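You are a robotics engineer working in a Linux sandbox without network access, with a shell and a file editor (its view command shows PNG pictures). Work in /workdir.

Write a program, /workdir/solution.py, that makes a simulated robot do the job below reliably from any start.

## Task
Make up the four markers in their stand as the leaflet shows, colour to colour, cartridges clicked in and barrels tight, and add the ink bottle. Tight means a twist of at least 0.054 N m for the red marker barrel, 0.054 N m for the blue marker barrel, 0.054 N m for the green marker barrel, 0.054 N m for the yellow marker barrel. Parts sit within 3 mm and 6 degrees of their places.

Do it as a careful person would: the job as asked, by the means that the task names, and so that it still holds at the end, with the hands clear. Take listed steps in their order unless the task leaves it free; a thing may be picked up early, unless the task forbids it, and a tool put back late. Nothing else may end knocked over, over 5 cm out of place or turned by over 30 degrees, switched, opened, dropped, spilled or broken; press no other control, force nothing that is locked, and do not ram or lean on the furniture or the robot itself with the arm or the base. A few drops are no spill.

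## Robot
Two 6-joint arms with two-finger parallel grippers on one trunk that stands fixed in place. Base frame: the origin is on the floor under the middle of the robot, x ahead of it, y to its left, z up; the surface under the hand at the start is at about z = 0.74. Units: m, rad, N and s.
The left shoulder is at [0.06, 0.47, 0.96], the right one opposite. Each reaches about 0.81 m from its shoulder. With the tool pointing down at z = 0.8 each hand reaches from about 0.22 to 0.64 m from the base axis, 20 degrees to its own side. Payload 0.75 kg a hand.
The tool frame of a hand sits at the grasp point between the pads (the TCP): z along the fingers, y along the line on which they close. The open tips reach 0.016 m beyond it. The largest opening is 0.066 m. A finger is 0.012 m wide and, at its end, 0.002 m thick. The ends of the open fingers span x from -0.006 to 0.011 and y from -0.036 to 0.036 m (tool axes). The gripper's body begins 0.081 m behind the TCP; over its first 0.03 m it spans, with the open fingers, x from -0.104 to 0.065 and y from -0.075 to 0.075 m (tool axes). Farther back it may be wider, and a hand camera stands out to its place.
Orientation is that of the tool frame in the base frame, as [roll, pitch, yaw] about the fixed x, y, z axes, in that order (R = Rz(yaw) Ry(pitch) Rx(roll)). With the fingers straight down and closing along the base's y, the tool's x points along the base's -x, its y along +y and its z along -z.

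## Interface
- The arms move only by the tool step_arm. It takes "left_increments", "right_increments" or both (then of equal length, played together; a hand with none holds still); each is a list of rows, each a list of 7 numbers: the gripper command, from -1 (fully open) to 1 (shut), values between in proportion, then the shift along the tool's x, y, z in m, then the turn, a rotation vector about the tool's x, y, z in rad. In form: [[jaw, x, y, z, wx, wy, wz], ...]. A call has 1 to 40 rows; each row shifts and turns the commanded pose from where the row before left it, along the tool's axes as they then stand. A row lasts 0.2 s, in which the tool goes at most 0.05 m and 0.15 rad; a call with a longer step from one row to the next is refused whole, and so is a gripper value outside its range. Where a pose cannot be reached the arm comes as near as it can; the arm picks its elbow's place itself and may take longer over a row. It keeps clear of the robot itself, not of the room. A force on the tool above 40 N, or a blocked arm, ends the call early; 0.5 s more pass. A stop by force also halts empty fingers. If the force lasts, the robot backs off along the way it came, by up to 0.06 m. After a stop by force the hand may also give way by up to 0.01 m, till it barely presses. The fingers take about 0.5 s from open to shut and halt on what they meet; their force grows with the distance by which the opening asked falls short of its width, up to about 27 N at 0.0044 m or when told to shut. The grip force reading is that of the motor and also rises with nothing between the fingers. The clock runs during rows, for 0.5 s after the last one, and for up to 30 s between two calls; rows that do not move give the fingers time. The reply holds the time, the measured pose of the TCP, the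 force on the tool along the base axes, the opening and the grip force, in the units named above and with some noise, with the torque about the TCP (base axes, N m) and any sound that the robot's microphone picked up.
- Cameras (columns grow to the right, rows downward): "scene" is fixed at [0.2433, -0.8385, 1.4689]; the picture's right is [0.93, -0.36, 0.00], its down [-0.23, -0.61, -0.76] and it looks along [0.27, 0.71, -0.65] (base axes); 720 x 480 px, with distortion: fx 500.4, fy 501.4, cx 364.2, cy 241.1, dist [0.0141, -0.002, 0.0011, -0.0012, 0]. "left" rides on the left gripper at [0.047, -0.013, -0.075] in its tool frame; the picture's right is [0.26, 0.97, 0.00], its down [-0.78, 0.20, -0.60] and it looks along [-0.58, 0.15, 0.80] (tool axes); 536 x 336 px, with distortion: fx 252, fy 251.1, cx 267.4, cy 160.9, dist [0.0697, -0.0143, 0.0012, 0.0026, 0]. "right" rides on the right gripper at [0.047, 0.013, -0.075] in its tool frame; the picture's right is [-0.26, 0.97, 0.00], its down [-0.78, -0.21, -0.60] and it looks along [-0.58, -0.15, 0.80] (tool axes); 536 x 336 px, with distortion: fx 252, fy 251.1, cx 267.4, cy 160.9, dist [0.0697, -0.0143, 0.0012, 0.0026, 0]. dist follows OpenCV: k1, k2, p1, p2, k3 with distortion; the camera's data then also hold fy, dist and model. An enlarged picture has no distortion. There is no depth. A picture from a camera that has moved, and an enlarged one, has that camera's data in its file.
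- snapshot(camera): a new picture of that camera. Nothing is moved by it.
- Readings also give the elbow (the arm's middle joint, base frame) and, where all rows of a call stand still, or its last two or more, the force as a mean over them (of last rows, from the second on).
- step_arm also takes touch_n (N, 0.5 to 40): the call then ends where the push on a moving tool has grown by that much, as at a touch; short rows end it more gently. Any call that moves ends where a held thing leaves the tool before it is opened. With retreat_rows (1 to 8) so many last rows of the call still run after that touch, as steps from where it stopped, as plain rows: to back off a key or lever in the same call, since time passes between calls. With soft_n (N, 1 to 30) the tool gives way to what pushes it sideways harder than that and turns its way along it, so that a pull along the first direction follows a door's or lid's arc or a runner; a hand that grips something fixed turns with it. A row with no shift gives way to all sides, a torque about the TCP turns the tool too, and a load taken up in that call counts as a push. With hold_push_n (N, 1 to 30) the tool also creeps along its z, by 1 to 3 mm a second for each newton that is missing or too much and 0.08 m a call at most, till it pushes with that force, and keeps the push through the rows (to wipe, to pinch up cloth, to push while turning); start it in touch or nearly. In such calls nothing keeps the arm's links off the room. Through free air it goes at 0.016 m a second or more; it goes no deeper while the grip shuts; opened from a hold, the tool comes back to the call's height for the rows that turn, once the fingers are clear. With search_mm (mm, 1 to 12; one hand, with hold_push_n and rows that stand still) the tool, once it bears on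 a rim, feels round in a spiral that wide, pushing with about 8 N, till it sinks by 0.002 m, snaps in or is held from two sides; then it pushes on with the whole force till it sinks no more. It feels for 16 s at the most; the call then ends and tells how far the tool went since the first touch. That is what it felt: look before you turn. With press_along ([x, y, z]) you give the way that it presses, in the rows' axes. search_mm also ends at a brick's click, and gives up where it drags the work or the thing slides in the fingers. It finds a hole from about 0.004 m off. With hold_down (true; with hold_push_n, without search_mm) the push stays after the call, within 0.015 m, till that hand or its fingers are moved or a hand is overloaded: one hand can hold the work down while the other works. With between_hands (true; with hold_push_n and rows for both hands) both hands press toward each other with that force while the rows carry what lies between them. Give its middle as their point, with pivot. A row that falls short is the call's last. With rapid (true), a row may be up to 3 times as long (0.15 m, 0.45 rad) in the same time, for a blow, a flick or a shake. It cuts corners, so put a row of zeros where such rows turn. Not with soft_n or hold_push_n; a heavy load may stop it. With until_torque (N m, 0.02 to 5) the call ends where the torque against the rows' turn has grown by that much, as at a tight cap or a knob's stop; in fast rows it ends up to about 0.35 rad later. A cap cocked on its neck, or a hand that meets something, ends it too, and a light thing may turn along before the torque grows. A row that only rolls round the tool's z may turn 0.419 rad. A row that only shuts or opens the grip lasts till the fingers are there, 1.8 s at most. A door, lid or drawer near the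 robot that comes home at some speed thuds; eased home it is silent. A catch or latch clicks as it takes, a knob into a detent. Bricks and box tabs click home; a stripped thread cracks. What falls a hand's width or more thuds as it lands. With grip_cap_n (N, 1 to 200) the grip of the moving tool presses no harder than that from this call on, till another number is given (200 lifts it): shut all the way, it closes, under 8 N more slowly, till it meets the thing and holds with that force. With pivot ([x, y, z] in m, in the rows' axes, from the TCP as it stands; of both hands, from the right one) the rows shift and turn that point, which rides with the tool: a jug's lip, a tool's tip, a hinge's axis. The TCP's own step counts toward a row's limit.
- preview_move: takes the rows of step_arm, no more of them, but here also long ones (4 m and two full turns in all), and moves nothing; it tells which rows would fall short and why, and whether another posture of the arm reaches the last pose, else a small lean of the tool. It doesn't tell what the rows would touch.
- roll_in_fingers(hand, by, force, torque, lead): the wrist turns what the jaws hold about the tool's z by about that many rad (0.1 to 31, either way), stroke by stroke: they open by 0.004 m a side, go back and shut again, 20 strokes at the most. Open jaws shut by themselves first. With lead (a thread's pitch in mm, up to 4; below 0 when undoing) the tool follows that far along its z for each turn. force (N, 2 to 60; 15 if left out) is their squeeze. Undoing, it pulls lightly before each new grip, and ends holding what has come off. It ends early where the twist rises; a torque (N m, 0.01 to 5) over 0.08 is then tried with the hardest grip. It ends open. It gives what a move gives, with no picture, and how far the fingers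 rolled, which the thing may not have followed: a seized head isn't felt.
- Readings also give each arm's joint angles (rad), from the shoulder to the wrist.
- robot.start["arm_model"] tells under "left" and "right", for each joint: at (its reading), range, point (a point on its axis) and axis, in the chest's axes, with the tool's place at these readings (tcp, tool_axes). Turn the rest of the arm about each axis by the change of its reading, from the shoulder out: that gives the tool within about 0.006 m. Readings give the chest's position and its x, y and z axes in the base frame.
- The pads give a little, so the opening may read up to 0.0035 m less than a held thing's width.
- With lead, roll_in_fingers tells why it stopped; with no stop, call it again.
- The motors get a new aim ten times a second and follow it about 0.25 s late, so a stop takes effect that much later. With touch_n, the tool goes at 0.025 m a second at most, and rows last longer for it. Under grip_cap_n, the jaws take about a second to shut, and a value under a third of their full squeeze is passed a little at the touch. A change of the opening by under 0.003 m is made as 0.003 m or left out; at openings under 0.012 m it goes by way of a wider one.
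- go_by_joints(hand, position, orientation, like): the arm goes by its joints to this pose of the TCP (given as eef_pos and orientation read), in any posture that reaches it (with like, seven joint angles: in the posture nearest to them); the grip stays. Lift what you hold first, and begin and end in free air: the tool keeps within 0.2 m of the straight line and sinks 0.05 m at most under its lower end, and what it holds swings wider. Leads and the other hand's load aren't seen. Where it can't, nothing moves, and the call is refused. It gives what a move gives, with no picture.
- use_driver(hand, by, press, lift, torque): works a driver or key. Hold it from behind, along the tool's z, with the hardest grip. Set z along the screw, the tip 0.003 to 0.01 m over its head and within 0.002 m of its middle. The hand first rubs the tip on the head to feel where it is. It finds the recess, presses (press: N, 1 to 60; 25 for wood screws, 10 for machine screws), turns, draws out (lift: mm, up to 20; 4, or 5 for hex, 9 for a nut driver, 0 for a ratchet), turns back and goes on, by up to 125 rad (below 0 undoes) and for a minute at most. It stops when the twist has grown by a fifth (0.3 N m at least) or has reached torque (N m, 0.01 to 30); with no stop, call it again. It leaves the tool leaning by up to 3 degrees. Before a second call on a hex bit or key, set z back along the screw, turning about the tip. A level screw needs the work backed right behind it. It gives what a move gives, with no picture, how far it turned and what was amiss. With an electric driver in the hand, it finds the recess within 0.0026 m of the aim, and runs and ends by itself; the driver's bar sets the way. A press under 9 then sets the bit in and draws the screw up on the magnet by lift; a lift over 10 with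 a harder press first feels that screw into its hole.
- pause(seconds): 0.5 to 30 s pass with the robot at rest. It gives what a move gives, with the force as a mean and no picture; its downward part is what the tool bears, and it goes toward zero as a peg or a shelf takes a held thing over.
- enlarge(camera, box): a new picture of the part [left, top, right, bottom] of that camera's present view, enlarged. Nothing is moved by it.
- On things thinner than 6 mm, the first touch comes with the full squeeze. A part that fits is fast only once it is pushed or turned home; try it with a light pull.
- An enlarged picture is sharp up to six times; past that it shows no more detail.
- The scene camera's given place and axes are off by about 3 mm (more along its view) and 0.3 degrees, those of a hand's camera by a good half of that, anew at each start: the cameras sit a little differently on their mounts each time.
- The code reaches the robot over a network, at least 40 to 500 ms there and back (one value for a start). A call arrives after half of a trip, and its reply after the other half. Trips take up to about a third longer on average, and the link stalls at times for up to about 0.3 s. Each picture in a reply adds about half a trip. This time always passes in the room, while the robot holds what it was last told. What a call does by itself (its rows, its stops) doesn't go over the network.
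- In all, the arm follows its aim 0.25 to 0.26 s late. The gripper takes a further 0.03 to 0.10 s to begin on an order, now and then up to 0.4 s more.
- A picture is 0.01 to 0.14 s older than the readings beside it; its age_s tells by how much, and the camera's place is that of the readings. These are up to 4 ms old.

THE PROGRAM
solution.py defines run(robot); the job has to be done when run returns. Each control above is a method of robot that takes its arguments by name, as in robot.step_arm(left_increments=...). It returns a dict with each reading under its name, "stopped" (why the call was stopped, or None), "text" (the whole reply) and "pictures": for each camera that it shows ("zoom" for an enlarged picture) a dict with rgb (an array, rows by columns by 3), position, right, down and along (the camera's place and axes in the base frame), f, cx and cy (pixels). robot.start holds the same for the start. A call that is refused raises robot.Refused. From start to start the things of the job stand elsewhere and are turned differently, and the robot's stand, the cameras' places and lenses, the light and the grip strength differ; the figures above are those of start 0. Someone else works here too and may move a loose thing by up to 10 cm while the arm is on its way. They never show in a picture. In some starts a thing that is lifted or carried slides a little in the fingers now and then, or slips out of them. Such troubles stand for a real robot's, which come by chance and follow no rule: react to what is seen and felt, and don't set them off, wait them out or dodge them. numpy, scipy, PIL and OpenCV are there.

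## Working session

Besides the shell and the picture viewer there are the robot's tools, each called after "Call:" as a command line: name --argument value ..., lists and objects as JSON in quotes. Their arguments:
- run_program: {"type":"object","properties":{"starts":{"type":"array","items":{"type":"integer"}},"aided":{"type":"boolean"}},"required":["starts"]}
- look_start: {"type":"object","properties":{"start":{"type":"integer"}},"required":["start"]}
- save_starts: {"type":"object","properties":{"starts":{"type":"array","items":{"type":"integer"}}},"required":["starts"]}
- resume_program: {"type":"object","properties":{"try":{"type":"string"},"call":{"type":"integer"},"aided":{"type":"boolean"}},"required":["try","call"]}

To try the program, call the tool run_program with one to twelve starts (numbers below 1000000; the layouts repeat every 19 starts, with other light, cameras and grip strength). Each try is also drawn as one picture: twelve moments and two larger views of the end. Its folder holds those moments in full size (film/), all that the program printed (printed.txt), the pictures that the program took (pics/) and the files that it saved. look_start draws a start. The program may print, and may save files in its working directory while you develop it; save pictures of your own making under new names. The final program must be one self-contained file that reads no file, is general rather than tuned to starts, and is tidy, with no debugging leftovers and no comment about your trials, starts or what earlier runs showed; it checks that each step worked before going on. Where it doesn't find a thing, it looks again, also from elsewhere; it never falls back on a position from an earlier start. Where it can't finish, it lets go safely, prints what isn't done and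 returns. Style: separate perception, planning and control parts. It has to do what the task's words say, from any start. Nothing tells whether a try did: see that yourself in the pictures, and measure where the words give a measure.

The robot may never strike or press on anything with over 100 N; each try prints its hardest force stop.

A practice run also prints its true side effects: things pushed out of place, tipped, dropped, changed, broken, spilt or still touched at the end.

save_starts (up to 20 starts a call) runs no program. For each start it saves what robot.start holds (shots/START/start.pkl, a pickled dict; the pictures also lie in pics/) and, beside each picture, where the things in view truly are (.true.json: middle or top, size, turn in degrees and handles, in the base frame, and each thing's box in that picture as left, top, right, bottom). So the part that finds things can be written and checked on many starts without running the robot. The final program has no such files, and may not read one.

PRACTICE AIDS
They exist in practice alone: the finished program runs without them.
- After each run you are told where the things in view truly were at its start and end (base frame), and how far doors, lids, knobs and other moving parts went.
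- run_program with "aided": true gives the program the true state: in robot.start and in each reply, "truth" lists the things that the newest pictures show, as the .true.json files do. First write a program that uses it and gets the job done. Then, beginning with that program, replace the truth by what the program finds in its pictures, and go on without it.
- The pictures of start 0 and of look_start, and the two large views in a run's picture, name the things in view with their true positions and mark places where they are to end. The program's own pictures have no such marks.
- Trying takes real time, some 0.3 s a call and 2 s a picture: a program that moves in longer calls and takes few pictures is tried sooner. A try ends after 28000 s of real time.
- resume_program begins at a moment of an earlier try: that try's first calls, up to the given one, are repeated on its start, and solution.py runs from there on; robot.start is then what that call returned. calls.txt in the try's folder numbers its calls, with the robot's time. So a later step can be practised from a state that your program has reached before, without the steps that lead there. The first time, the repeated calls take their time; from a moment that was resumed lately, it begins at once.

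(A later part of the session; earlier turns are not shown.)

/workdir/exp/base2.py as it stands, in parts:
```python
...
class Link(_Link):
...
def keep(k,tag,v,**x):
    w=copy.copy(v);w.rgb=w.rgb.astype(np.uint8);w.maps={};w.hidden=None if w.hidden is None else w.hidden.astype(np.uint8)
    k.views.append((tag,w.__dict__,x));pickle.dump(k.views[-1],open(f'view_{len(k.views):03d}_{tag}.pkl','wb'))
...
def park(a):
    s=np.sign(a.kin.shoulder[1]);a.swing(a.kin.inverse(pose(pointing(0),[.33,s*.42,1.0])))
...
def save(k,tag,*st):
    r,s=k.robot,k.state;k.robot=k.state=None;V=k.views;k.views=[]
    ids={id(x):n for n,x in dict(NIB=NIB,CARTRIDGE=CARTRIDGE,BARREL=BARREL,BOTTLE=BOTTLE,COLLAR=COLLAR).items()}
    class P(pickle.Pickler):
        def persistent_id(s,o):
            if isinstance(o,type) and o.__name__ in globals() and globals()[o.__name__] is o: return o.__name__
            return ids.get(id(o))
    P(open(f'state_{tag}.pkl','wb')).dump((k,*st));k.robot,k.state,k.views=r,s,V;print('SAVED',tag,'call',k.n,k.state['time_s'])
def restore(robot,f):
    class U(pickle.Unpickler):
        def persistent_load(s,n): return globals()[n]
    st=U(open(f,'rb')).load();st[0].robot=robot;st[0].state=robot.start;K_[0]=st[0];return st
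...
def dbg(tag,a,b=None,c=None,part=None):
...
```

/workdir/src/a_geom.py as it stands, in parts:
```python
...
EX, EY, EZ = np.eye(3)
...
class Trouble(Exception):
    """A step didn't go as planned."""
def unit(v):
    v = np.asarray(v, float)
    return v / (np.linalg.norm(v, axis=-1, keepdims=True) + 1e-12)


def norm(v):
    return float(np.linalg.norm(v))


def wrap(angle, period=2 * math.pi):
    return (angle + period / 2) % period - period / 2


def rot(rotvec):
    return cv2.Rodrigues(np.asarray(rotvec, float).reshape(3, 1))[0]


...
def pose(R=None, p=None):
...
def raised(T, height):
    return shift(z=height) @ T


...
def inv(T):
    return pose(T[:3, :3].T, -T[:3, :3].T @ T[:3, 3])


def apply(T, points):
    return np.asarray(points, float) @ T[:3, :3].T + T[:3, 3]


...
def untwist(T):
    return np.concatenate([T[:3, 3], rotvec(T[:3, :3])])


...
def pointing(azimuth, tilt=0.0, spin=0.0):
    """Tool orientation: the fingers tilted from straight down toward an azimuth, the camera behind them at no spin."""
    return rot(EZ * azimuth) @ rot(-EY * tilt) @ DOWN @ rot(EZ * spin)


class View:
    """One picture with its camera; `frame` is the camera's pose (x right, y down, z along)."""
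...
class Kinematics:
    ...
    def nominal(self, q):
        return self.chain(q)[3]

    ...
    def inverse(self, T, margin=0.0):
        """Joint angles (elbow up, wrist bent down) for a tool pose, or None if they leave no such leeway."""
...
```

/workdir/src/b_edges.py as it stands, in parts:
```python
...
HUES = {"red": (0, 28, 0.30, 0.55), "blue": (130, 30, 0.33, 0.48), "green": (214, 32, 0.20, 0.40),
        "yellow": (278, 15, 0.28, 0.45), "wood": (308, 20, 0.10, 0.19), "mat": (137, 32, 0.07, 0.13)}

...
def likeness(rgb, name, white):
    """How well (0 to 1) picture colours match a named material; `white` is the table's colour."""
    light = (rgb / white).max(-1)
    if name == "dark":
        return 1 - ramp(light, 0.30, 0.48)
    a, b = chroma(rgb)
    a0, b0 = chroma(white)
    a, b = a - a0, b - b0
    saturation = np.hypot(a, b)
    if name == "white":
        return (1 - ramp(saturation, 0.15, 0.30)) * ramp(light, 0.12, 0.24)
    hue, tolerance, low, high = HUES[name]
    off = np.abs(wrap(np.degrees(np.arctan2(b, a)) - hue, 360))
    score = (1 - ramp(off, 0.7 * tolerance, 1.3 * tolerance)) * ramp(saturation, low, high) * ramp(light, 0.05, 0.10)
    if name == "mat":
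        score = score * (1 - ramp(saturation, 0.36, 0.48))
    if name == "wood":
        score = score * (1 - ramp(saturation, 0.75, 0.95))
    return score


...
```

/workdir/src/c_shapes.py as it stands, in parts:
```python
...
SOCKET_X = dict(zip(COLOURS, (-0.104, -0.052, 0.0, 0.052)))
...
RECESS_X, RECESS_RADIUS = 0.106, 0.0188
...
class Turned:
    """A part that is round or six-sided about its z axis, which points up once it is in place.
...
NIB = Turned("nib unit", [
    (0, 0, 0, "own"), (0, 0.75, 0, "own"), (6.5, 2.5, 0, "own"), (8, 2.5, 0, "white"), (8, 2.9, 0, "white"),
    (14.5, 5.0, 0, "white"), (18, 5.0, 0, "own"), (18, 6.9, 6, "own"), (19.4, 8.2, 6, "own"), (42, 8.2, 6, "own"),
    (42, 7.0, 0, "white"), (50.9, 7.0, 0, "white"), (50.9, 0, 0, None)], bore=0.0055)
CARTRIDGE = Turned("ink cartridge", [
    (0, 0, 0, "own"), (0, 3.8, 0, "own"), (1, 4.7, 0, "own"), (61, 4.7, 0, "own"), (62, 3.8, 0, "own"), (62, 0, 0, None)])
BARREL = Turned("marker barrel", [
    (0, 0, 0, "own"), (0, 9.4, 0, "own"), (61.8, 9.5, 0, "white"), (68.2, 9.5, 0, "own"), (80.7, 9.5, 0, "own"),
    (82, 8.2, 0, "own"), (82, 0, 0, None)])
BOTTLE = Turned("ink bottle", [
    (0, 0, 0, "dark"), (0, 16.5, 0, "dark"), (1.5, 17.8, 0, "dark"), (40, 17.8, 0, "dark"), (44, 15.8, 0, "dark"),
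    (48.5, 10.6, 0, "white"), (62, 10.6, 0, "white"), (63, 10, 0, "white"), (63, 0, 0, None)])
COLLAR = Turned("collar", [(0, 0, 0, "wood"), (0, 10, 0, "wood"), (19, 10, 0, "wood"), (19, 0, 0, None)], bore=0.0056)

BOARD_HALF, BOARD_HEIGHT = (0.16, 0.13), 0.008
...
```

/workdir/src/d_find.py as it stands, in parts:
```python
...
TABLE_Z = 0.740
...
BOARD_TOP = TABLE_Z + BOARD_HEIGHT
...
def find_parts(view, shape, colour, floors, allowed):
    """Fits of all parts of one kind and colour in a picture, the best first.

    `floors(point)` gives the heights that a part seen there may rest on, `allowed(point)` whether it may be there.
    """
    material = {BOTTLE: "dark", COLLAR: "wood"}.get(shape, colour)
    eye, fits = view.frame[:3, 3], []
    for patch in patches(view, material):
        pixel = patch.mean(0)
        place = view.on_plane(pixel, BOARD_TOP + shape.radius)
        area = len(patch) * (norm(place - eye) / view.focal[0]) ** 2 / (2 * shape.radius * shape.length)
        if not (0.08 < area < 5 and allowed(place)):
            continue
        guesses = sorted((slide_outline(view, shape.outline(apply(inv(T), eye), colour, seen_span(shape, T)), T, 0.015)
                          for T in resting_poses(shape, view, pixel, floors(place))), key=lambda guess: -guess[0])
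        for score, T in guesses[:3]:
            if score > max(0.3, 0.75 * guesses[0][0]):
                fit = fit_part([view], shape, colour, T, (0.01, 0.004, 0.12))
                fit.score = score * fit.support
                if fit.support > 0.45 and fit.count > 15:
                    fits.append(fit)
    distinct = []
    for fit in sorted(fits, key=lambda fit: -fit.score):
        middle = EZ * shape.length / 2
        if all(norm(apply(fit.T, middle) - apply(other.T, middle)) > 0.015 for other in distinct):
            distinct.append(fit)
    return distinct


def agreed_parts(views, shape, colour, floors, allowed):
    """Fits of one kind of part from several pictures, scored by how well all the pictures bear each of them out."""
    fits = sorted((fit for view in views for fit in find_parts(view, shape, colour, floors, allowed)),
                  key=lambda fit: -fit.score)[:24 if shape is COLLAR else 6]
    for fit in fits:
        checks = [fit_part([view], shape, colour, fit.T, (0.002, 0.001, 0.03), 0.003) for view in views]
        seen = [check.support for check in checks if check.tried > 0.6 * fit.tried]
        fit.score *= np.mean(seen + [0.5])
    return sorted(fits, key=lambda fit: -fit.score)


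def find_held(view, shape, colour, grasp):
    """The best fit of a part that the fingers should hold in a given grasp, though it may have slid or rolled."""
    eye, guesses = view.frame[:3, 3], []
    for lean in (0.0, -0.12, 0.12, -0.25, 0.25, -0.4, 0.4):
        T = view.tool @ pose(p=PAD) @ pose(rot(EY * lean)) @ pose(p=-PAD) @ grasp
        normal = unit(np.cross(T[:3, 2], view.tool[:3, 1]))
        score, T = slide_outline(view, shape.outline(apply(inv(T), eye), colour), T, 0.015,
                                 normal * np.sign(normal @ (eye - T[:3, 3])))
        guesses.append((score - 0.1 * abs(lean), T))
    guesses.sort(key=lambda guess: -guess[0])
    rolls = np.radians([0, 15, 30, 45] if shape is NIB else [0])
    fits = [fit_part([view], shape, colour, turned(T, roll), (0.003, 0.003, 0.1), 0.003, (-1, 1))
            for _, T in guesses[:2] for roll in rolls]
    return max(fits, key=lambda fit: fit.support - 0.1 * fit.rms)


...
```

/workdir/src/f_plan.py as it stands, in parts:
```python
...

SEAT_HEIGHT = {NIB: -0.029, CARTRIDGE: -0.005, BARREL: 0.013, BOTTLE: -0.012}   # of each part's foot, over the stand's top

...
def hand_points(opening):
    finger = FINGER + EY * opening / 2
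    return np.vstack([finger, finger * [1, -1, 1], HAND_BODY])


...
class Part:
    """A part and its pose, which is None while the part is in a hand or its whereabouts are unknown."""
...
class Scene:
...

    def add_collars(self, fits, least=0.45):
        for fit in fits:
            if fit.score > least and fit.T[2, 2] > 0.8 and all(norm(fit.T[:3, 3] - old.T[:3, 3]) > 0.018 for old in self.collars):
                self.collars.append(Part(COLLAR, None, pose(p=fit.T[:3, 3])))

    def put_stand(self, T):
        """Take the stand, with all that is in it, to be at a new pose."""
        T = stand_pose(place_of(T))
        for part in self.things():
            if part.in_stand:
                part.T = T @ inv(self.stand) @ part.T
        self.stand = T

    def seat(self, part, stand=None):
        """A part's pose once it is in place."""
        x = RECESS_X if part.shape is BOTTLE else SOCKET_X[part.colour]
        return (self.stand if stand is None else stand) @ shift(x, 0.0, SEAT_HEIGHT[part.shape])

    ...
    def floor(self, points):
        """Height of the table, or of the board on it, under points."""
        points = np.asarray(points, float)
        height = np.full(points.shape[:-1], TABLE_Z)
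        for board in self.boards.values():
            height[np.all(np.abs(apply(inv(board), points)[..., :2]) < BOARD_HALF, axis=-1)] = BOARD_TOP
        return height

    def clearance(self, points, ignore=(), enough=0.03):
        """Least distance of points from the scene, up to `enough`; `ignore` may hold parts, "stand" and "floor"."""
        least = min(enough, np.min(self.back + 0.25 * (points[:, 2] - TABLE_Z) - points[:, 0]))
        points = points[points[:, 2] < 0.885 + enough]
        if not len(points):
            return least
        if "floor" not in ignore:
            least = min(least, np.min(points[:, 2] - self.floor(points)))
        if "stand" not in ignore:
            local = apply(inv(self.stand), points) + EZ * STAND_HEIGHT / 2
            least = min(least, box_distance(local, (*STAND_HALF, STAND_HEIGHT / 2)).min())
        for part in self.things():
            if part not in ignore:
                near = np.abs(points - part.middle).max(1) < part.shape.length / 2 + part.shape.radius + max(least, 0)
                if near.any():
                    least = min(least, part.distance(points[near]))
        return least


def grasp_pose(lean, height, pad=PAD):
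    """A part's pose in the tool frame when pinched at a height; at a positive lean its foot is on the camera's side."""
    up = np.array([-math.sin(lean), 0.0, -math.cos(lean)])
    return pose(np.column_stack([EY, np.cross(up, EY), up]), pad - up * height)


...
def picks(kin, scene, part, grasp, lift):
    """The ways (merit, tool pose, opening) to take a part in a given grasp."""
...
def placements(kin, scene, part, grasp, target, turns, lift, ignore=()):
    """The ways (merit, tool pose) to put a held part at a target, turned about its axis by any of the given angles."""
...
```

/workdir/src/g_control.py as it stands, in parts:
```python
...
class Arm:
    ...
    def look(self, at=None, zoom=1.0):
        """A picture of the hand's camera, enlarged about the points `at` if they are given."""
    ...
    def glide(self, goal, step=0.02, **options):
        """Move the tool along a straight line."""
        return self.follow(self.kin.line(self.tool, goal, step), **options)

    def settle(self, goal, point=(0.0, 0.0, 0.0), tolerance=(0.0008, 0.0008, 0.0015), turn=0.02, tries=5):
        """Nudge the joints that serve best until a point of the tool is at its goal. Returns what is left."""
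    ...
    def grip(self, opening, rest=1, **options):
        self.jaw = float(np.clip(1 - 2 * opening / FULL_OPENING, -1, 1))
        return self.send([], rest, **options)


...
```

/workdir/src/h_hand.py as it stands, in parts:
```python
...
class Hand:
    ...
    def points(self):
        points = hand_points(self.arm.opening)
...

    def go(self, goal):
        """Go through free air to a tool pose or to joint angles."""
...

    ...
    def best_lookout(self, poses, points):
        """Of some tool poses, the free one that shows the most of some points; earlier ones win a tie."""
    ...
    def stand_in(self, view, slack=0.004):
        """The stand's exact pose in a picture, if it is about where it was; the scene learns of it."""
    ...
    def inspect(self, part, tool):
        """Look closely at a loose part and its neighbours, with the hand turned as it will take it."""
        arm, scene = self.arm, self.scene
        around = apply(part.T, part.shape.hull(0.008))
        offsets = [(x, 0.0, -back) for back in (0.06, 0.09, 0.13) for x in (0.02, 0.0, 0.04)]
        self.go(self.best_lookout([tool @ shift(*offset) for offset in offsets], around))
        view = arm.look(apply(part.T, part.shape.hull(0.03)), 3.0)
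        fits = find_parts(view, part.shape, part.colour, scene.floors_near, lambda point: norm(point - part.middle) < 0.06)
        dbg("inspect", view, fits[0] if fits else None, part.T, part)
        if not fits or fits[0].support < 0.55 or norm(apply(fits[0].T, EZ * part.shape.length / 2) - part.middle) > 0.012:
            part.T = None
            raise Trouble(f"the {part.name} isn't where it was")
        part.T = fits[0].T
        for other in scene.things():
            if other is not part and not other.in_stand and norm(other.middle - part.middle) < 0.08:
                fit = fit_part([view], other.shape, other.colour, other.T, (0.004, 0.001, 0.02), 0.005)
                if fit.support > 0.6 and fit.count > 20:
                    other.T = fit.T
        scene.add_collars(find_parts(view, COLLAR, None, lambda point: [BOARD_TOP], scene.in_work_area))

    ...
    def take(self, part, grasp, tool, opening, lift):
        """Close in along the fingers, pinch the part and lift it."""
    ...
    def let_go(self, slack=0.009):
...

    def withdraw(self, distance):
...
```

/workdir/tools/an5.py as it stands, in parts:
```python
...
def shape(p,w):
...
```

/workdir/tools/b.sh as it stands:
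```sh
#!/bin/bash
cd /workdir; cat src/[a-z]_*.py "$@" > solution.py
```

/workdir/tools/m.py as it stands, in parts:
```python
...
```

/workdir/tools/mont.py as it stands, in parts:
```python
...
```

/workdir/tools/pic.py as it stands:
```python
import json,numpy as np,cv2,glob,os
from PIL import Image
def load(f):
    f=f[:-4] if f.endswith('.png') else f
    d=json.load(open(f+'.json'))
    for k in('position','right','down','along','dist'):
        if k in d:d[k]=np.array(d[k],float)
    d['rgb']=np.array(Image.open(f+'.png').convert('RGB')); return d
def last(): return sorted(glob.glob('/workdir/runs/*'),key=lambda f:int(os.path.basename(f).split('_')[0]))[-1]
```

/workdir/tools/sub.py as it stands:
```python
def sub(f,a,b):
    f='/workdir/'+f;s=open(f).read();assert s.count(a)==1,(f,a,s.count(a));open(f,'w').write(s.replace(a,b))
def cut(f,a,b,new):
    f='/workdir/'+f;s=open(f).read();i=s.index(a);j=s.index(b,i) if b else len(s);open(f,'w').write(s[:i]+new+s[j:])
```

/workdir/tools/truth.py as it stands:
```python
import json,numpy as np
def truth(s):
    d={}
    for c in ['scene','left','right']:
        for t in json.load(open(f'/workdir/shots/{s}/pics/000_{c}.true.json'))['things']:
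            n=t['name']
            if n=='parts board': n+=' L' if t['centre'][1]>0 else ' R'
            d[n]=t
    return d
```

View /workdir/v/a.png

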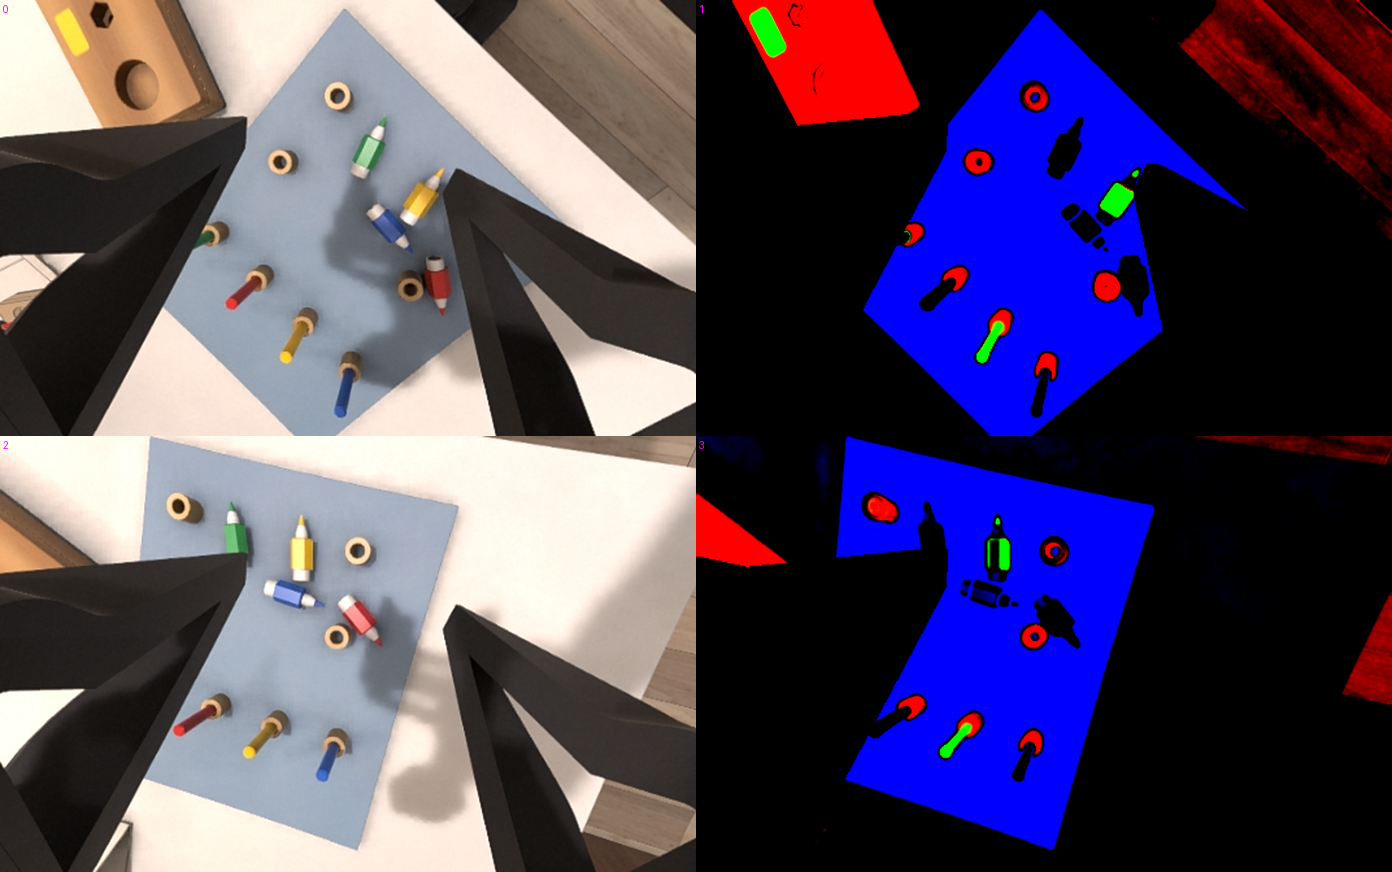

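```bash
cd /workdir && python3 - <<'EOF'
exec(open('tools/sub.py').read())
sub('src/b_edges.py',', "mat": (137, 32, 0.07, 0.13)}',',\n        "pale wood": (308, 26, 0.04, 0.11), "mat": (137, 32, 0.07, 0.13)}')
sub('src/b_edges.py','    if name == "wood":','    if "wood" in name:')
sub('src/c_shapes.py','COLLAR = Turned("collar", [(0, 0, 0, "wood"), (0, 10, 0, "wood"), (19, 10, 0, "wood"), (19, 0, 0, None)], bore=0.0056)','COLLAR = Turned("collar", [\n    (0, 0, 0, "pale wood"), (0, 10, 0, "pale wood"), (19, 10, 0, "pale wood"), (19, 0, 0, None)], bore=0.0056)')
sub('src/d_find.py','COLLAR: "wood"}','COLLAR: "pale wood"}')
sub('src/d_find.py','[:24 if shape is COLLAR else 6]','[:6]')
sub('src/d_find.py','''def find_held(''','''def find_collars(view, on_board):
    """Poses of the wooden collars that stand on the boards."""
    fits = find_parts(view, COLLAR, None, lambda point: [BOARD_TOP], on_board)
    return [pose(p=fit.T[:3, 3]) for fit in fits if fit.score > 0.3]


def find_held(''')
cut('src/f_plan.py','    def add_collars','    def put_stand','''    def on_board(self, point):
        return self.floor(point) > TABLE_Z

    def add_collars(self, poses):
        for T in poses:
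            if all(norm(T[:3, 3] - old.T[:3, 3]) > 0.018 for old in self.collars):
                self.collars.append(Part(COLLAR, None, T))

''')
sub('src/h_hand.py','find_parts(view, COLLAR, None, lambda point: [BOARD_TOP], scene.in_work_area)','find_collars(view, scene.on_board)')
EOF
cat >> src/f_plan.py <<'EOF'


# Per kind of part: the heights at which to pinch it, the leans of the fingers to it (degrees, the best first) when
# it stands and when it lies, and how far to lift it.
GRIPS = {NIB: ([0.036], (30, 20, 40, 50, 10, 0), (48, 52, 44, 56, 60, 64), 0.04),
         CARTRIDGE: ([0.053], (15, 20, 10, 25, 30, 0, 36, 42), (50, 54, 46, 58, 62), 0.035),
         BARREL: ([0.070], (0, 10, 20, 30), (50, 54, 46, 58, 62), 0.045),
         BOTTLE: ([0.055], (0, 10, 20, 30, 40), (50, 54, 46, 58, 62), 0.04)}
HOVER = 0.004   # of a part's foot over what it goes into


def entry_height(shape):
    """How far over its seat a part is when its foot is level with the top of what it goes into."""
    below = {CARTRIDGE: NIB, BARREL: CARTRIDGE}.get(shape)
    return (SEAT_HEIGHT[below] + below.length if below else 0.0) - SEAT_HEIGHT[shape]


def best_seating(kin, scene, part, grasp):
    """The best way (merit, tool pose) to bring a part in a given grasp to its seat, or None."""
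    turns = np.arange(6) * math.pi / 3 if part.shape is NIB else np.arange(24) * math.pi / 12
    short = 0.005 if part.shape is NIB else 0.0
    options = placements(kin, scene, part, grasp, raised(scene.seat(part), short), turns,
                         entry_height(part.shape) + HOVER + 0.01)
    return max(((value, raised(tool, -short)) for value, tool in options), key=lambda way: way[0], default=None)


def best_transfer(kin, scene, part):
    """The best way (merit, grasp, tool pose, opening) to take a part so that it can go straight to its seat, or None."""
    heights, standing, lying_down, lift = GRIPS[part.shape]
    best = None
    for rank, (lean, height) in enumerate(itertools.product(standing if part.upright else lying_down, heights)):
        grasp = grasp_pose(math.radians(lean), height)
        pick = max(picks(kin, scene, part, grasp, lift), key=lambda way: way[0], default=None)
        seating = pick and best_seating(kin, scene, part, grasp)
        if seating and (best is None or pick[0] + seating[0] - 0.06 * rank > best[0]):
            best = (pick[0] + seating[0] - 0.06 * rank, grasp, *pick[1:])
    return best
EOF
cat >> src/h_hand.py <<'EOF'

    # ---- putting a part into the stand

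    def approach_seat(self):
        """Bring the held part to just over its seat, checking on the way that the stand is where it was."""
        part, scene = self.held, self.scene
        seating = best_seating(self.kin, scene, part, self.grasp)
        if seating is None:
            raise Trouble(f"the {part.name} can't be put in as it is held")
        over = raised(seating[1], entry_height(part.shape) + HOVER)
        turn = inv(scene.stand) @ seating[1] @ self.grasp
        ahead = unit((over @ self.arm.mount)[:3, 2] * [1, 1, 0])
        poses = [pose(p=EZ * up - ahead * back) @ over for up in (0.03, 0.05, 0.015) for back in (0.0, 0.04, 0.08, 0.12)]
        marks = apply(scene.stand, [[x, y, 0] for x in np.linspace(-0.12, 0.12, 7) for y in (-0.035, 0.0, 0.035)])
        self.go(self.best_lookout(poses, marks))
        if self.stand_in(self.arm.look(), 0.006) is None:
            raise Trouble("the stand isn't where it was")
        self.go(raised(scene.stand @ turn @ inv(self.grasp), entry_height(part.shape) + HOVER + 0.008))
        return turn

    def align(self, turn, height, tolerance=0.0007):
        """With the held part at a height over its seat, see both and steer the one over the other."""
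        part, arm, scene = self.held, self.arm, self.scene
        foot = apply(self.grasp, EZ * (0.018 if part.shape is NIB else 0.0))
        goal = raised(scene.stand @ turn, height) @ inv(self.grasp)
        arm.glide(goal, 0.005)
        stand = self.stand_in(arm.look(), 0.003)
        if stand is None:
            raise Trouble("the stand isn't where it was")
        goal = raised(stand @ turn, height) @ inv(self.grasp)
        gap = arm.settle(goal, foot, (tolerance, tolerance, 0.0015), 0.025)
        dbg("align", arm, goal)
        return goal
EOF
cat > exp/e14.py <<'EOF'
def rel(k,p):
    t=k.truth[p.name];s=k.truth['marker stand'];S=pose(rot(EZ*np.radians(s['yaw'])),np.array(s['centre'])+[0,0,.02])
    return ((apply(inv(S),t['centre'])-[SOCKET_X.get(p.colour,RECESS_X),0,p.shape.length/2])*1000).round(1).tolist(),round(wrap(t['yaw']-s['yaw'],60),1),t['tilt']
def run(robot):
    k,HL,HR,sc=restore(robot,'/workdir/runs/017_start10/state_survey.pkl');L=HL.arm;sc.collars=[]
    import glob
    for f in sorted(glob.glob('/workdir/runs/017_start10/view_00[1-4]*')):
        v=View.__new__(View);v.__dict__.update(pickle.load(open(f,'rb'))[1]);v.rgb=v.rgb.astype(np.float32);v.hidden=v.hidden.astype(np.float32);sc.add_collars(find_collars(v,sc.on_board))
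    print([c.T[:3,3].round(3).tolist() for c in sc.collars])
    for i in range(4):
        W=[(best_transfer(L.kin,sc,p),p) for p in sc.parts.values() if p.shape is NIB and not p.in_stand];print([(p.colour,w and round(w[0],2)) for w,p in W])
        W=[x for x in W if x[0]]
        if not W: break
        w,p=max(W,key=lambda x:x[0][0]);L.grip(w[3]);HL.inspect(p,w[2]);w=best_transfer(L.kin,sc,p)
        HL.take(p,*w[1:],.04);turn=HL.approach_seat()
        HL.align(turn,.033);print(rel(k,p));goal=HL.align(turn,.013);keep(k,'low',L.look());print(rel(k,p))
        goal=raised(goal,-.009);L.glide(goal,.003);dbg('down',L,goal);keep(k,'in',L.look());print(rel(k,p))
        HL.let_go();HL.withdraw(.04);keep(k,'out',L.look());print('END',rel(k,p))
        p.T=sc.seat(p);p.in_stand=True
    HL.park();save(k,'nibs',HL,HR,sc)
EOF
tools/b.sh exp/base2.py exp/e14.py
```

```text
(no output)
```

Call:
resume_program --try "017_start10" --call 54 --aided true

```text
start 10: the program crashed; ended at 170 s after 14 calls; force stops 0; side effects: markers nib2 is still touched; picture: runs/018_start10/film.png
truly, at the start (base frame, m): marker stand middle [0.405, -0.015, 0.76], turned 66.0 degrees; red nib unit middle [0.401, 0.368, 0.756], turned -37.0 degrees; blue nib unit middle [0.393, 0.308, 0.756], turned -4.0 degrees; green nib unit middle [0.356, 0.247, 0.756], turned 108.0 degrees; yellow nib unit middle [0.354, 0.305, 0.756], turned 102.0 degrees; ink bottle middle [0.313, -0.446, 0.779], turned -9.0 degrees; red ink cartridge middle [0.511, 0.255, 0.779], turned -90.0 degrees; red marker barrel middle [0.442, -0.407, 0.789], turned -83.0 degrees; blue ink cartridge middle [0.512, 0.371, 0.779], turned -90.0 degrees; blue marker barrel middle [0.43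, -0.318, 0.789], turned -83.0 degrees; green ink cartridge middle [0.51, 0.197, 0.779], turned -90.0 degrees; green marker barrel middle [0.346, -0.329, 0.789], turned -83.0 degrees; yellow ink cartridge middle [0.511, 0.313, 0.779], turned -90.0 degrees; yellow marker barrel middle [0.358, -0.418, 0.789], turned -83.0 degrees; parts board middle [0.456, 0.286, 0.753], turned -90.0 degrees; parts board middle [0.454, -0.385, 0.752], turned -83.0 degrees
truly, at the end (base frame, m): marker stand middle [0.405, -0.015, 0.76], turned 66.0 degrees; red nib unit middle [0.401, 0.368, 0.756], turned -37.0 degrees; blue nib unit middle [0.393, 0.308, 0.756], turned -4.0 degrees; green nib unit middle [0.288, 0.013, 0.829], turned 66.0 degrees; yellow nib unit middle [0.354, 0.305, 0.756], turned 102.0 degrees; ink bottle middle [0.313, -0.446, 0.779], turned -9.0 degrees; red ink cartridge middle [0.511, 0.255, 0.779], turned -90.0 degrees; red marker barrel middle [0.442, -0.407, 0.789], turned -83.0 degrees; blue ink cartridge middle [0.512, 0.371, 0.779], turned -90.0 degrees; blue marker barrel middle [0.43, -0.318, 0.789], turned -83.0 degrees; green ink cartridge middle [0.51, 0.197, 0.779], turned -90.0 degrees; green marker barrel middle [0.346, -0.329, 0.789], turned -83.0 degrees; yellow ink cartridge middle [0.511, 0.313, 0.779], turned -90.0 degrees; yellow marker barrel middle [0.358, -0.418, 0.789], turned -83.0 degrees; parts board middle [0.454, -0.385, 0.752], turned -83.0 degrees; parts board middle [0.456, 0.286, 0.753], turned -90.0 degrees
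[[0.416, 0.352, 0.745], [0.414, 0.201, 0.746], [0.344, 0.202, 0.746], [0.512, 0.312, 0.745], [0.51, 0.254, 0.746], [0.512, 0.37, 0.746], [0.509, 0.195, 0.747], [0.343, 0.353, 0.744]]
[('red', None), ('blue', None), ('green', 3.29), ('yellow', None)]
  inspect 57 v1 ([0.1, 0.3, 0.3, -0.3, 0.1, -0.4], 0.94, 165) ([0.356, 0.247, 0.756], 108.0, 90)
  take 64 [-1.1  0.3 -0.4] lag [-5. 11.  9.  8.  8. -4.] F [-3.9, 1.5, 3.3] w 0.0321
  shut 65 [-1.3  0.5 -0.4] lag [-4. 11.  9.  5.  5.  1.] F [-2.9, 1.4, 4.3] w 0.0174
  held 67 v2 ([0.9, -0.4, -0.9, 1.1, -0.3, 59.7], 0.93, 136) ([0.357, 0.248, 0.794], 108.0, 90)
   ! left hand out of reach, approached as far as the arm can row 22 (row 22: the arm would meet the robot's body; short by 0.006 m and 0.0 rad)
Traceback (most recent call last):
  File "solution.py", line 1675, in run
    HL.take(p,*w[1:],.04);turn=HL.approach_seat()
                               ~~~~~~~~~~~~~~~~^^
  File "solution.py", line 1544, in approach_seat
    self.go(self.best_lookout(poses, marks))
    ~~~~~~~^^^^^^^^^^^^^^^^^^^^^^^^^^^^^^^^^
  File "solution.py", line 1421, in go
    self.arm.swing(*stations)
    ~~~~~~~~~~~~~~^^^^^^^^^^^
  File "solution.py", line 1342, in swing
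    raise Trouble(f"the {self.name} arm was stopped on its way")
<run_path>.Trouble: the left arm was stopped on its way
```

```bash
cd /workdir && cat > exp/e15.py <<'EOF'
def run(robot):
    k,HL,HR,sc=restore(robot,'/workdir/runs/017_start10/state_survey.pkl');L=HL.arm
    import re
    first=True
    for (az,tilt,spin) in((0,0,0),(0,.9,0),(-.7,.9,0),(-1.4,.9,0),(0,.7,math.pi-.3)):
        for y in(-.05,.1,.25):
            for z in(.79,.85,.95):
                T0=L.kin.nominal(L.aim);P=[pose(pointing(az,tilt,spin),[.42,y,.98]),pose(pointing(az,tilt,spin),[.42,y,z])]+[pose(pointing(az,tilt,spin),[x,y,z]) for x in np.arange(.40,.05,-.01)]
                rows=[]
                for T in P: rows.append([-1]+untwist(inv(T0)@T).tolist());T0=T
                r=robot.preview_move(left_increments=rows)
                m=re.search(r'row (\d+): the arm would meet',r['text'])
                if first: print(r['text'][:900]);first=False
                if m:
                    T=P[int(m[1])-1];pts=apply(T,hand_points(.066));i=pts[:,0].argmin();q=L.kin.inverse(T,-1)
                    print((az,tilt,round(spin)),y,z,'tcp',T[0,3].round(2),'rear',pts[i].round(2),'wrist',(T[:3,3]-T[:3,2]*L.kin.hand).round(2))
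                else: print((az,tilt,round(spin)),y,z,'none',re.findall(r'row \d+: [a-z ]+',r['text'])[:1])
EOF
tools/b.sh exp/base2.py exp/e15.py
```

```text
(no output)
```

Call:
resume_program --try "017_start10" --call 54

```text
start 10: the program ran to its end; ended at 157 s after 45 calls; force stops 0; side effects: none; picture: runs/019_start10/film.png
truly, at the start (base frame, m): marker stand middle [0.405, -0.015, 0.76], turned 66.0 degrees; red nib unit middle [0.401, 0.368, 0.756], turned -37.0 degrees; blue nib unit middle [0.393, 0.308, 0.756], turned -4.0 degrees; green nib unit middle [0.356, 0.247, 0.756], turned 108.0 degrees; yellow nib unit middle [0.354, 0.305, 0.756], turned 102.0 degrees; ink bottle middle [0.313, -0.446, 0.779], turned -9.0 degrees; red ink cartridge middle [0.511, 0.255, 0.779], turned -90.0 degrees; red marker barrel middle [0.442, -0.407, 0.789], turned -83.0 degrees; blue ink cartridge middle [0.512, 0.371, 0.779], turned -90.0 degrees; blue marker barrel middle [0.43, -0.318, 0.789], turned -83.0 degrees; green ink cartridge middle [0.51, 0.197, 0.779], turned -90.0 degrees; green marker barrel middle [0.346, -0.329, 0.789], turned -83.0 degrees; yellow ink cartridge middle [0.511, 0.313, 0.779], turned -90.0 degrees; yellow marker barrel middle [0.358, -0.418, 0.789], turned -83.0 degrees; parts board middle [0.456, 0.286, 0.753], turned -90.0 degrees; parts board middle [0.454, -0.385, 0.752], turned -83.0 degrees
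truly, at the end (base frame, m): marker stand middle [0.405, -0.015, 0.76], turned 66.0 degrees; red nib unit middle [0.401, 0.368, 0.756], turned -37.0 degrees; blue nib unit middle [0.393, 0.308, 0.756], turned -4.0 degrees; green nib unit middle [0.356, 0.247, 0.756], turned 108.0 degrees; yellow nib unit middle [0.354, 0.305, 0.756], turned 102.0 degrees; ink bottle middle [0.313, -0.446, 0.779], turned -9.0 degrees; red ink cartridge middle [0.511, 0.255, 0.779], turned -90.0 degrees; red marker barrel middle [0.442, -0.407, 0.789], turned -83.0 degrees; blue ink cartridge middle [0.512, 0.371, 0.779], turned -90.0 degrees; blue marker barrel middle [0.43, -0.318, 0.789], turned -83.0 degrees; green ink cartridge middle [0.51, 0.197, 0.779], turned -90.0 degrees; green marker barrel middle [0.346, -0.329, 0.789], turned -83.0 degrees; yellow ink cartridge middle [0.511, 0.313, 0.779], turned -90.0 degrees; yellow marker barrel middle [0.358, -0.418, 0.789], turned -83.0 degrees; parts board middle [0.454, -0.385, 0.752], turned -83.0 degrees; parts board middle [0.456, 0.286, 0.753], turned -90.0 degrees
0, 0) 0.1 0.85 tcp 0.18 rear [0.11 0.07 0.92] wrist [0.18 0.1  1.05]
(0, 0, 0) 0.1 0.95 none []
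(0, 0, 0) 0.25 0.79 tcp 0.2 rear [0.13 0.22 0.86] wrist [0.2  0.25 0.99]
(0, 0, 0) 0.25 0.85 tcp 0.18 rear [0.11 0.22 0.92] wrist [0.18 0.25 1.05]
(0, 0, 0) 0.25 0.95 none []
(0, 0.9, 0) -0.05 0.79 tcp 0.28 rear [ 0.07 -0.09  0.91] wrist [ 0.12 -0.05  0.91]
(0, 0.9, 0) -0.05 0.85 tcp 0.17 rear [-0.04 -0.09  0.97] wrist [ 0.01 -0.05  0.97]
(0, 0.9, 0) -0.05 0.95 none []
(0, 0.9, 0) 0.1 0.79 tcp 0.28 rear [0.07 0.06 0.91] wrist [0.12 0.1  0.91]
(0, 0.9, 0) 0.1 0.85 tcp 0.17 rear [-0.04  0.06  0.97] wrist [0.01 0.1  0.97]
(0, 0.9, 0) 0.1 0.95 none []
(0, 0.9, 0) 0.25 0.79 tcp 0.28 rear [0.07 0.21 0.91] wrist [0.12 0.25 0.91]
(0, 0.9, 0) 0.25 0.85 tcp 0.17 rear [-0.04  0.21  0.97] wrist [0.01 0.25 0.97]
(0, 0.9, 0) 0.25 0.95 none []
(-0.7, 0.9, 0) -0.05 0.79 tcp 0.28 rear [0.09 0.06 0.91] wrist [0.16 0.05 0.91]
(-0.7, 0.9, 0) -0.05 0.85 tcp 0.19 rear [0.   0.06 0.97] wrist [0.07 0.05 0.97]
(-0.7, 0.9, 0) -0.05 0.95 none []
(-0.7, 0.9, 0) 0.1 0.79 tcp 0.28 rear [0.09 0.21 0.91] wrist [0.16 0.2  0.91]
(-0.7, 0.9, 0) 0.1 0.85 tcp 0.19 rear [0.   0.21 0.97] wrist [0.07 0.2  0.97]
(-0.7, 0.9, 0) 0.1 0.95 none []
(-0.7, 0.9, 0) 0.25 0.79 none ['row 6: joint ']
(-0.7, 0.9, 0) 0.25 0.85 none ['row 10: joint ']
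(-0.7, 0.9, 0) 0.25 0.95 none []
(-1.4, 0.9, 0) -0.05 0.79 tcp 0.26 rear [0.17 0.03 0.83] wrist [0.23 0.1  0.91]
(-1.4, 0.9, 0) -0.05 0.85 tcp 0.21 rear [0.12 0.03 0.89] wrist [0.18 0.1  0.97]
(-1.4, 0.9, 0) -0.05 0.95 none []
(-1.4, 0.9, 0) 0.1 0.79 tcp 0.26 rear [0.17 0.18 0.83] wrist [0.23 0.25 0.91]
(-1.4, 0.9, 0) 0.1 0.85 tcp 0.21 rear [0.12 0.18 0.89] wrist [0.18 0.25 0.97]
(-1.4, 0.9, 0) 0.1 0.95 none ['row 32: joint ']
(-1.4, 0.9, 0) 0.25 0.79 tcp 0.26 rear [0.17 0.33 0.83] wrist [0.23 0.4  0.91]
(-1.4, 0.9, 0) 0.25 0.85 tcp 0.21 rear [0.12 0.33 0.89] wrist [0.18 0.4  0.97]
(-1.4, 0.9, 0) 0.25 0.95 none []
(0, 0.7, 3) -0.05 0.79 tcp 0.33 rear [ 0.14 -0.02  0.94] wrist [ 0.2  -0.05  0.94]
(0, 0.7, 3) -0.05 0.85 tcp 0.18 rear [-0.01 -0.02  1.  ] wrist [ 0.05 -0.05  1.  ]
(0, 0.7, 3) -0.05 0.95 none []
(0, 0.7, 3) 0.1 0.79 tcp 0.33 rear [0.14 0.13 0.94] wrist [0.2  0.1  0.94]
(0, 0.7, 3) 0.1 0.85 tcp 0.18 rear [-0.01  0.13  1.  ] wrist [0.05 0.1  1.  ]
(0, 0.7, 3) 0.1 0.95 none []
(0, 0.7, 3) 0.25 0.79 tcp 0.33 rear [0.14 0.28 0.94] wrist [0.2  0.25 0.94]
(0, 0.7, 3) 0.25 0.85 tcp 0.18 rear [-0.01  0.28  1.  ] wrist [0.05 0.25 1.  ]
(0, 0.7, 3) 0.25 0.95 none []
```

```bash
cd /workdir && cat > tools/t8.py <<'EOF'
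exec(open('/workdir/tools/dev.py').read())
D=[((0,0,0),.79,.2),((0,0,0),.85,.18),((0,.9,0),.79,.28),((0,.9,0),.85,.17),((-.7,.9,0),.79,.28),((-.7,.9,0),.85,.19),((-1.4,.9,0),.79,.26),((-1.4,.9,0),.85,.21),((0,.7,2.84),.79,.33),((0,.7,2.84),.85,.18)]
for x0,z0 in((.15,.82),(.16,.83),(.17,.83),(.17,.81),(.15,.85)):
    out=[]
    for o,z,x in D:
        P=apply(pose(pointing(*o),[x+.01,0,z]),hand_points(.066));out.append(np.hypot(np.maximum(P[:,0]-x0,0),np.maximum(P[:,2]-z0,0)).min())
    print(x0,z0,np.round(out,3))
EOF
python3 tools/t8.py
```

```text
0.15 0.82 [0.034 0.034 0.026 0.019 0.016 0.019 0.027 0.028 0.017 0.023]
0.16 0.83 [0.023 0.022 0.012 0.009 0.005 0.009 0.016 0.017 0.007 0.012]
0.17 0.83 [0.014 0.012 0.008 0.009 0.    0.009 0.006 0.01  0.    0.008]
0.17 0.81 [0.017 0.026 0.008 0.029 0.008 0.027 0.01  0.029 0.005 0.026]
0.15 0.85 [0.005 0.028 0.002 0.    0.009 0.    0.026 0.005 0.017 0.   ]
```

```bash
cd /workdir && python3 - <<'EOF'
exec(open('tools/sub.py').read())
sub('src/f_plan.py','''        if "floor" not in ignore:''','''        least = min(least, np.min(np.maximum(points[:, 0] - BODY_FRONT, points[:, 2] - BODY_TOP)))
        if "floor" not in ignore:''')
sub('src/f_plan.py','''SEAT_HEIGHT = {''','''BODY_FRONT, BODY_TOP = 0.19, 0.855   # the robot's own trunk, with the margin that the arms keep from it
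SEAT_HEIGHT = {''')
EOF
tools/b.sh exp/base2.py exp/e14.py
```

```text
(no output)
```

Call:
resume_program --try "017_start10" --call 54 --aided true

```text
start 10: the program crashed; ended at 183 s after 27 calls; force stops 0; side effects: markers nib2 is still touched; picture: runs/020_start10/film.png
truly, at the start (base frame, m): marker stand middle [0.405, -0.015, 0.76], turned 66.0 degrees; red nib unit middle [0.401, 0.368, 0.756], turned -37.0 degrees; blue nib unit middle [0.393, 0.308, 0.756], turned -4.0 degrees; green nib unit middle [0.356, 0.247, 0.756], turned 108.0 degrees; yellow nib unit middle [0.354, 0.305, 0.756], turned 102.0 degrees; ink bottle middle [0.313, -0.446, 0.779], turned -9.0 degrees; red ink cartridge middle [0.511, 0.255, 0.779], turned -90.0 degrees; red marker barrel middle [0.442, -0.407, 0.789], turned -83.0 degrees; blue ink cartridge middle [0.512, 0.371, 0.779], turned -90.0 degrees; blue marker barrel middle [0.43, -0.318, 0.789], turned -83.0 degrees; green ink cartridge middle [0.51, 0.197, 0.779], turned -90.0 degrees; green marker barrel middle [0.346, -0.329, 0.789], turned -83.0 degrees; yellow ink cartridge middle [0.511, 0.313, 0.779], turned -90.0 degrees; yellow marker barrel middle [0.358, -0.418, 0.789], turned -83.0 degrees; parts board middle [0.456, 0.286, 0.753], turned -90.0 degrees; parts board middle [0.454, -0.385, 0.752], turned -83.0 degrees
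truly, at the end (base frame, m): marker stand middle [0.405, -0.015, 0.76], turned 66.0 degrees; red nib unit middle [0.401, 0.368, 0.756], turned -37.0 degrees; blue nib unit middle [0.393, 0.308, 0.756], turned -4.0 degrees; green nib unit middle [0.404, -0.015, 0.787], turned 67.0 degrees; yellow nib unit middle [0.354, 0.305, 0.756], turned 102.0 degrees; ink bottle middle [0.313, -0.446, 0.779], turned -9.0 degrees; red ink cartridge middle [0.511, 0.255, 0.779], turned -90.0 degrees; red marker barrel middle [0.442, -0.407, 0.789], turned -83.0 degrees; blue ink cartridge middle [0.512, 0.371, 0.779], turned -90.0 degrees; blue marker barrel middle [0.43, -0.318, 0.789], turned -83.0 degrees; green ink cartridge middle [0.51, 0.197, 0.779], turned -90.0 degrees; green marker barrel middle [0.346, -0.329, 0.789], turned -83.0 degrees; yellow ink cartridge middle [0.511, 0.313, 0.779], turned -90.0 degrees; yellow marker barrel middle [0.358, -0.418, 0.789], turned -83.0 degrees; parts board middle [0.456, 0.286, 0.753], turned -90.0 degrees; parts board middle [0.454, -0.385, 0.752], turned -83.0 degrees
[[0.416, 0.352, 0.745], [0.414, 0.201, 0.746], [0.344, 0.202, 0.746], [0.512, 0.312, 0.745], [0.51, 0.254, 0.746], [0.512, 0.37, 0.746], [0.509, 0.195, 0.747], [0.343, 0.353, 0.744]]
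[('red', None), ('blue', None), ('green', 3.23), ('yellow', None)]
  inspect 57 v1 ([0.2, 0.1, 0.3, -0.7, 0.0, -0.4], 0.94, 165) ([0.356, 0.247, 0.756], 108.0, 90)
  take 66 [-1.   0.3 -0.3] lag [-3.  9.  9.  3.  5. -1.] F [-2.0, 0.5, 2.1] w 0.0321
  shut 67 [-2.   0.3 -0.2] lag [-3.  8.  8.  1.  1.  0.] F [-7.6, 2.1, 3.0] w 0.0174
  held 69 v2 ([0.6, -0.3, -1.6, 0.8, 0.1, 59.7], 0.9, 131) ([0.356, 0.247, 0.795], 108.0, 90)
  stand 71 v3 ([0.8, -1.3, 0.1, 0.3, -0.1, 0.4], 0.63, 185) 
  stand 74 v4 ([-0.1, 1.0, 0.1, 0.0, -0.1, -0.4], 0.77, 172) 
  align 79 [-0.5 -0.3 -1.3] lag [  1.  11.   3. -17.   6.  10.] F [-2.3, 9.0, 3.5] w 0.0174
([-0.4, 0.9, 2.6], 1.0, 1)
  stand 81 v5 ([0.2, -0.3, 0.3, -0.0, -0.1, 0.1], 0.41, 129) 
Traceback (most recent call last):
  File "solution.py", line 1678, in run
    HL.align(turn,.033);print(rel(k,p));goal=HL.align(turn,.013);keep(k,'low',L.look());print(rel(k,p))
                                             ~~~~~~~~^^^^^^^^^^^
  File "solution.py", line 1560, in align
    raise Trouble("the stand isn't where it was")
<run_path>.Trouble: the stand isn't where it was
```

```bash
cd /workdir && SC=1 python3 tools/m.py 1 2 3 4 5
```

```text
['001_inspect', '002_held', '003_stand', '004_stand', '005_stand']
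```

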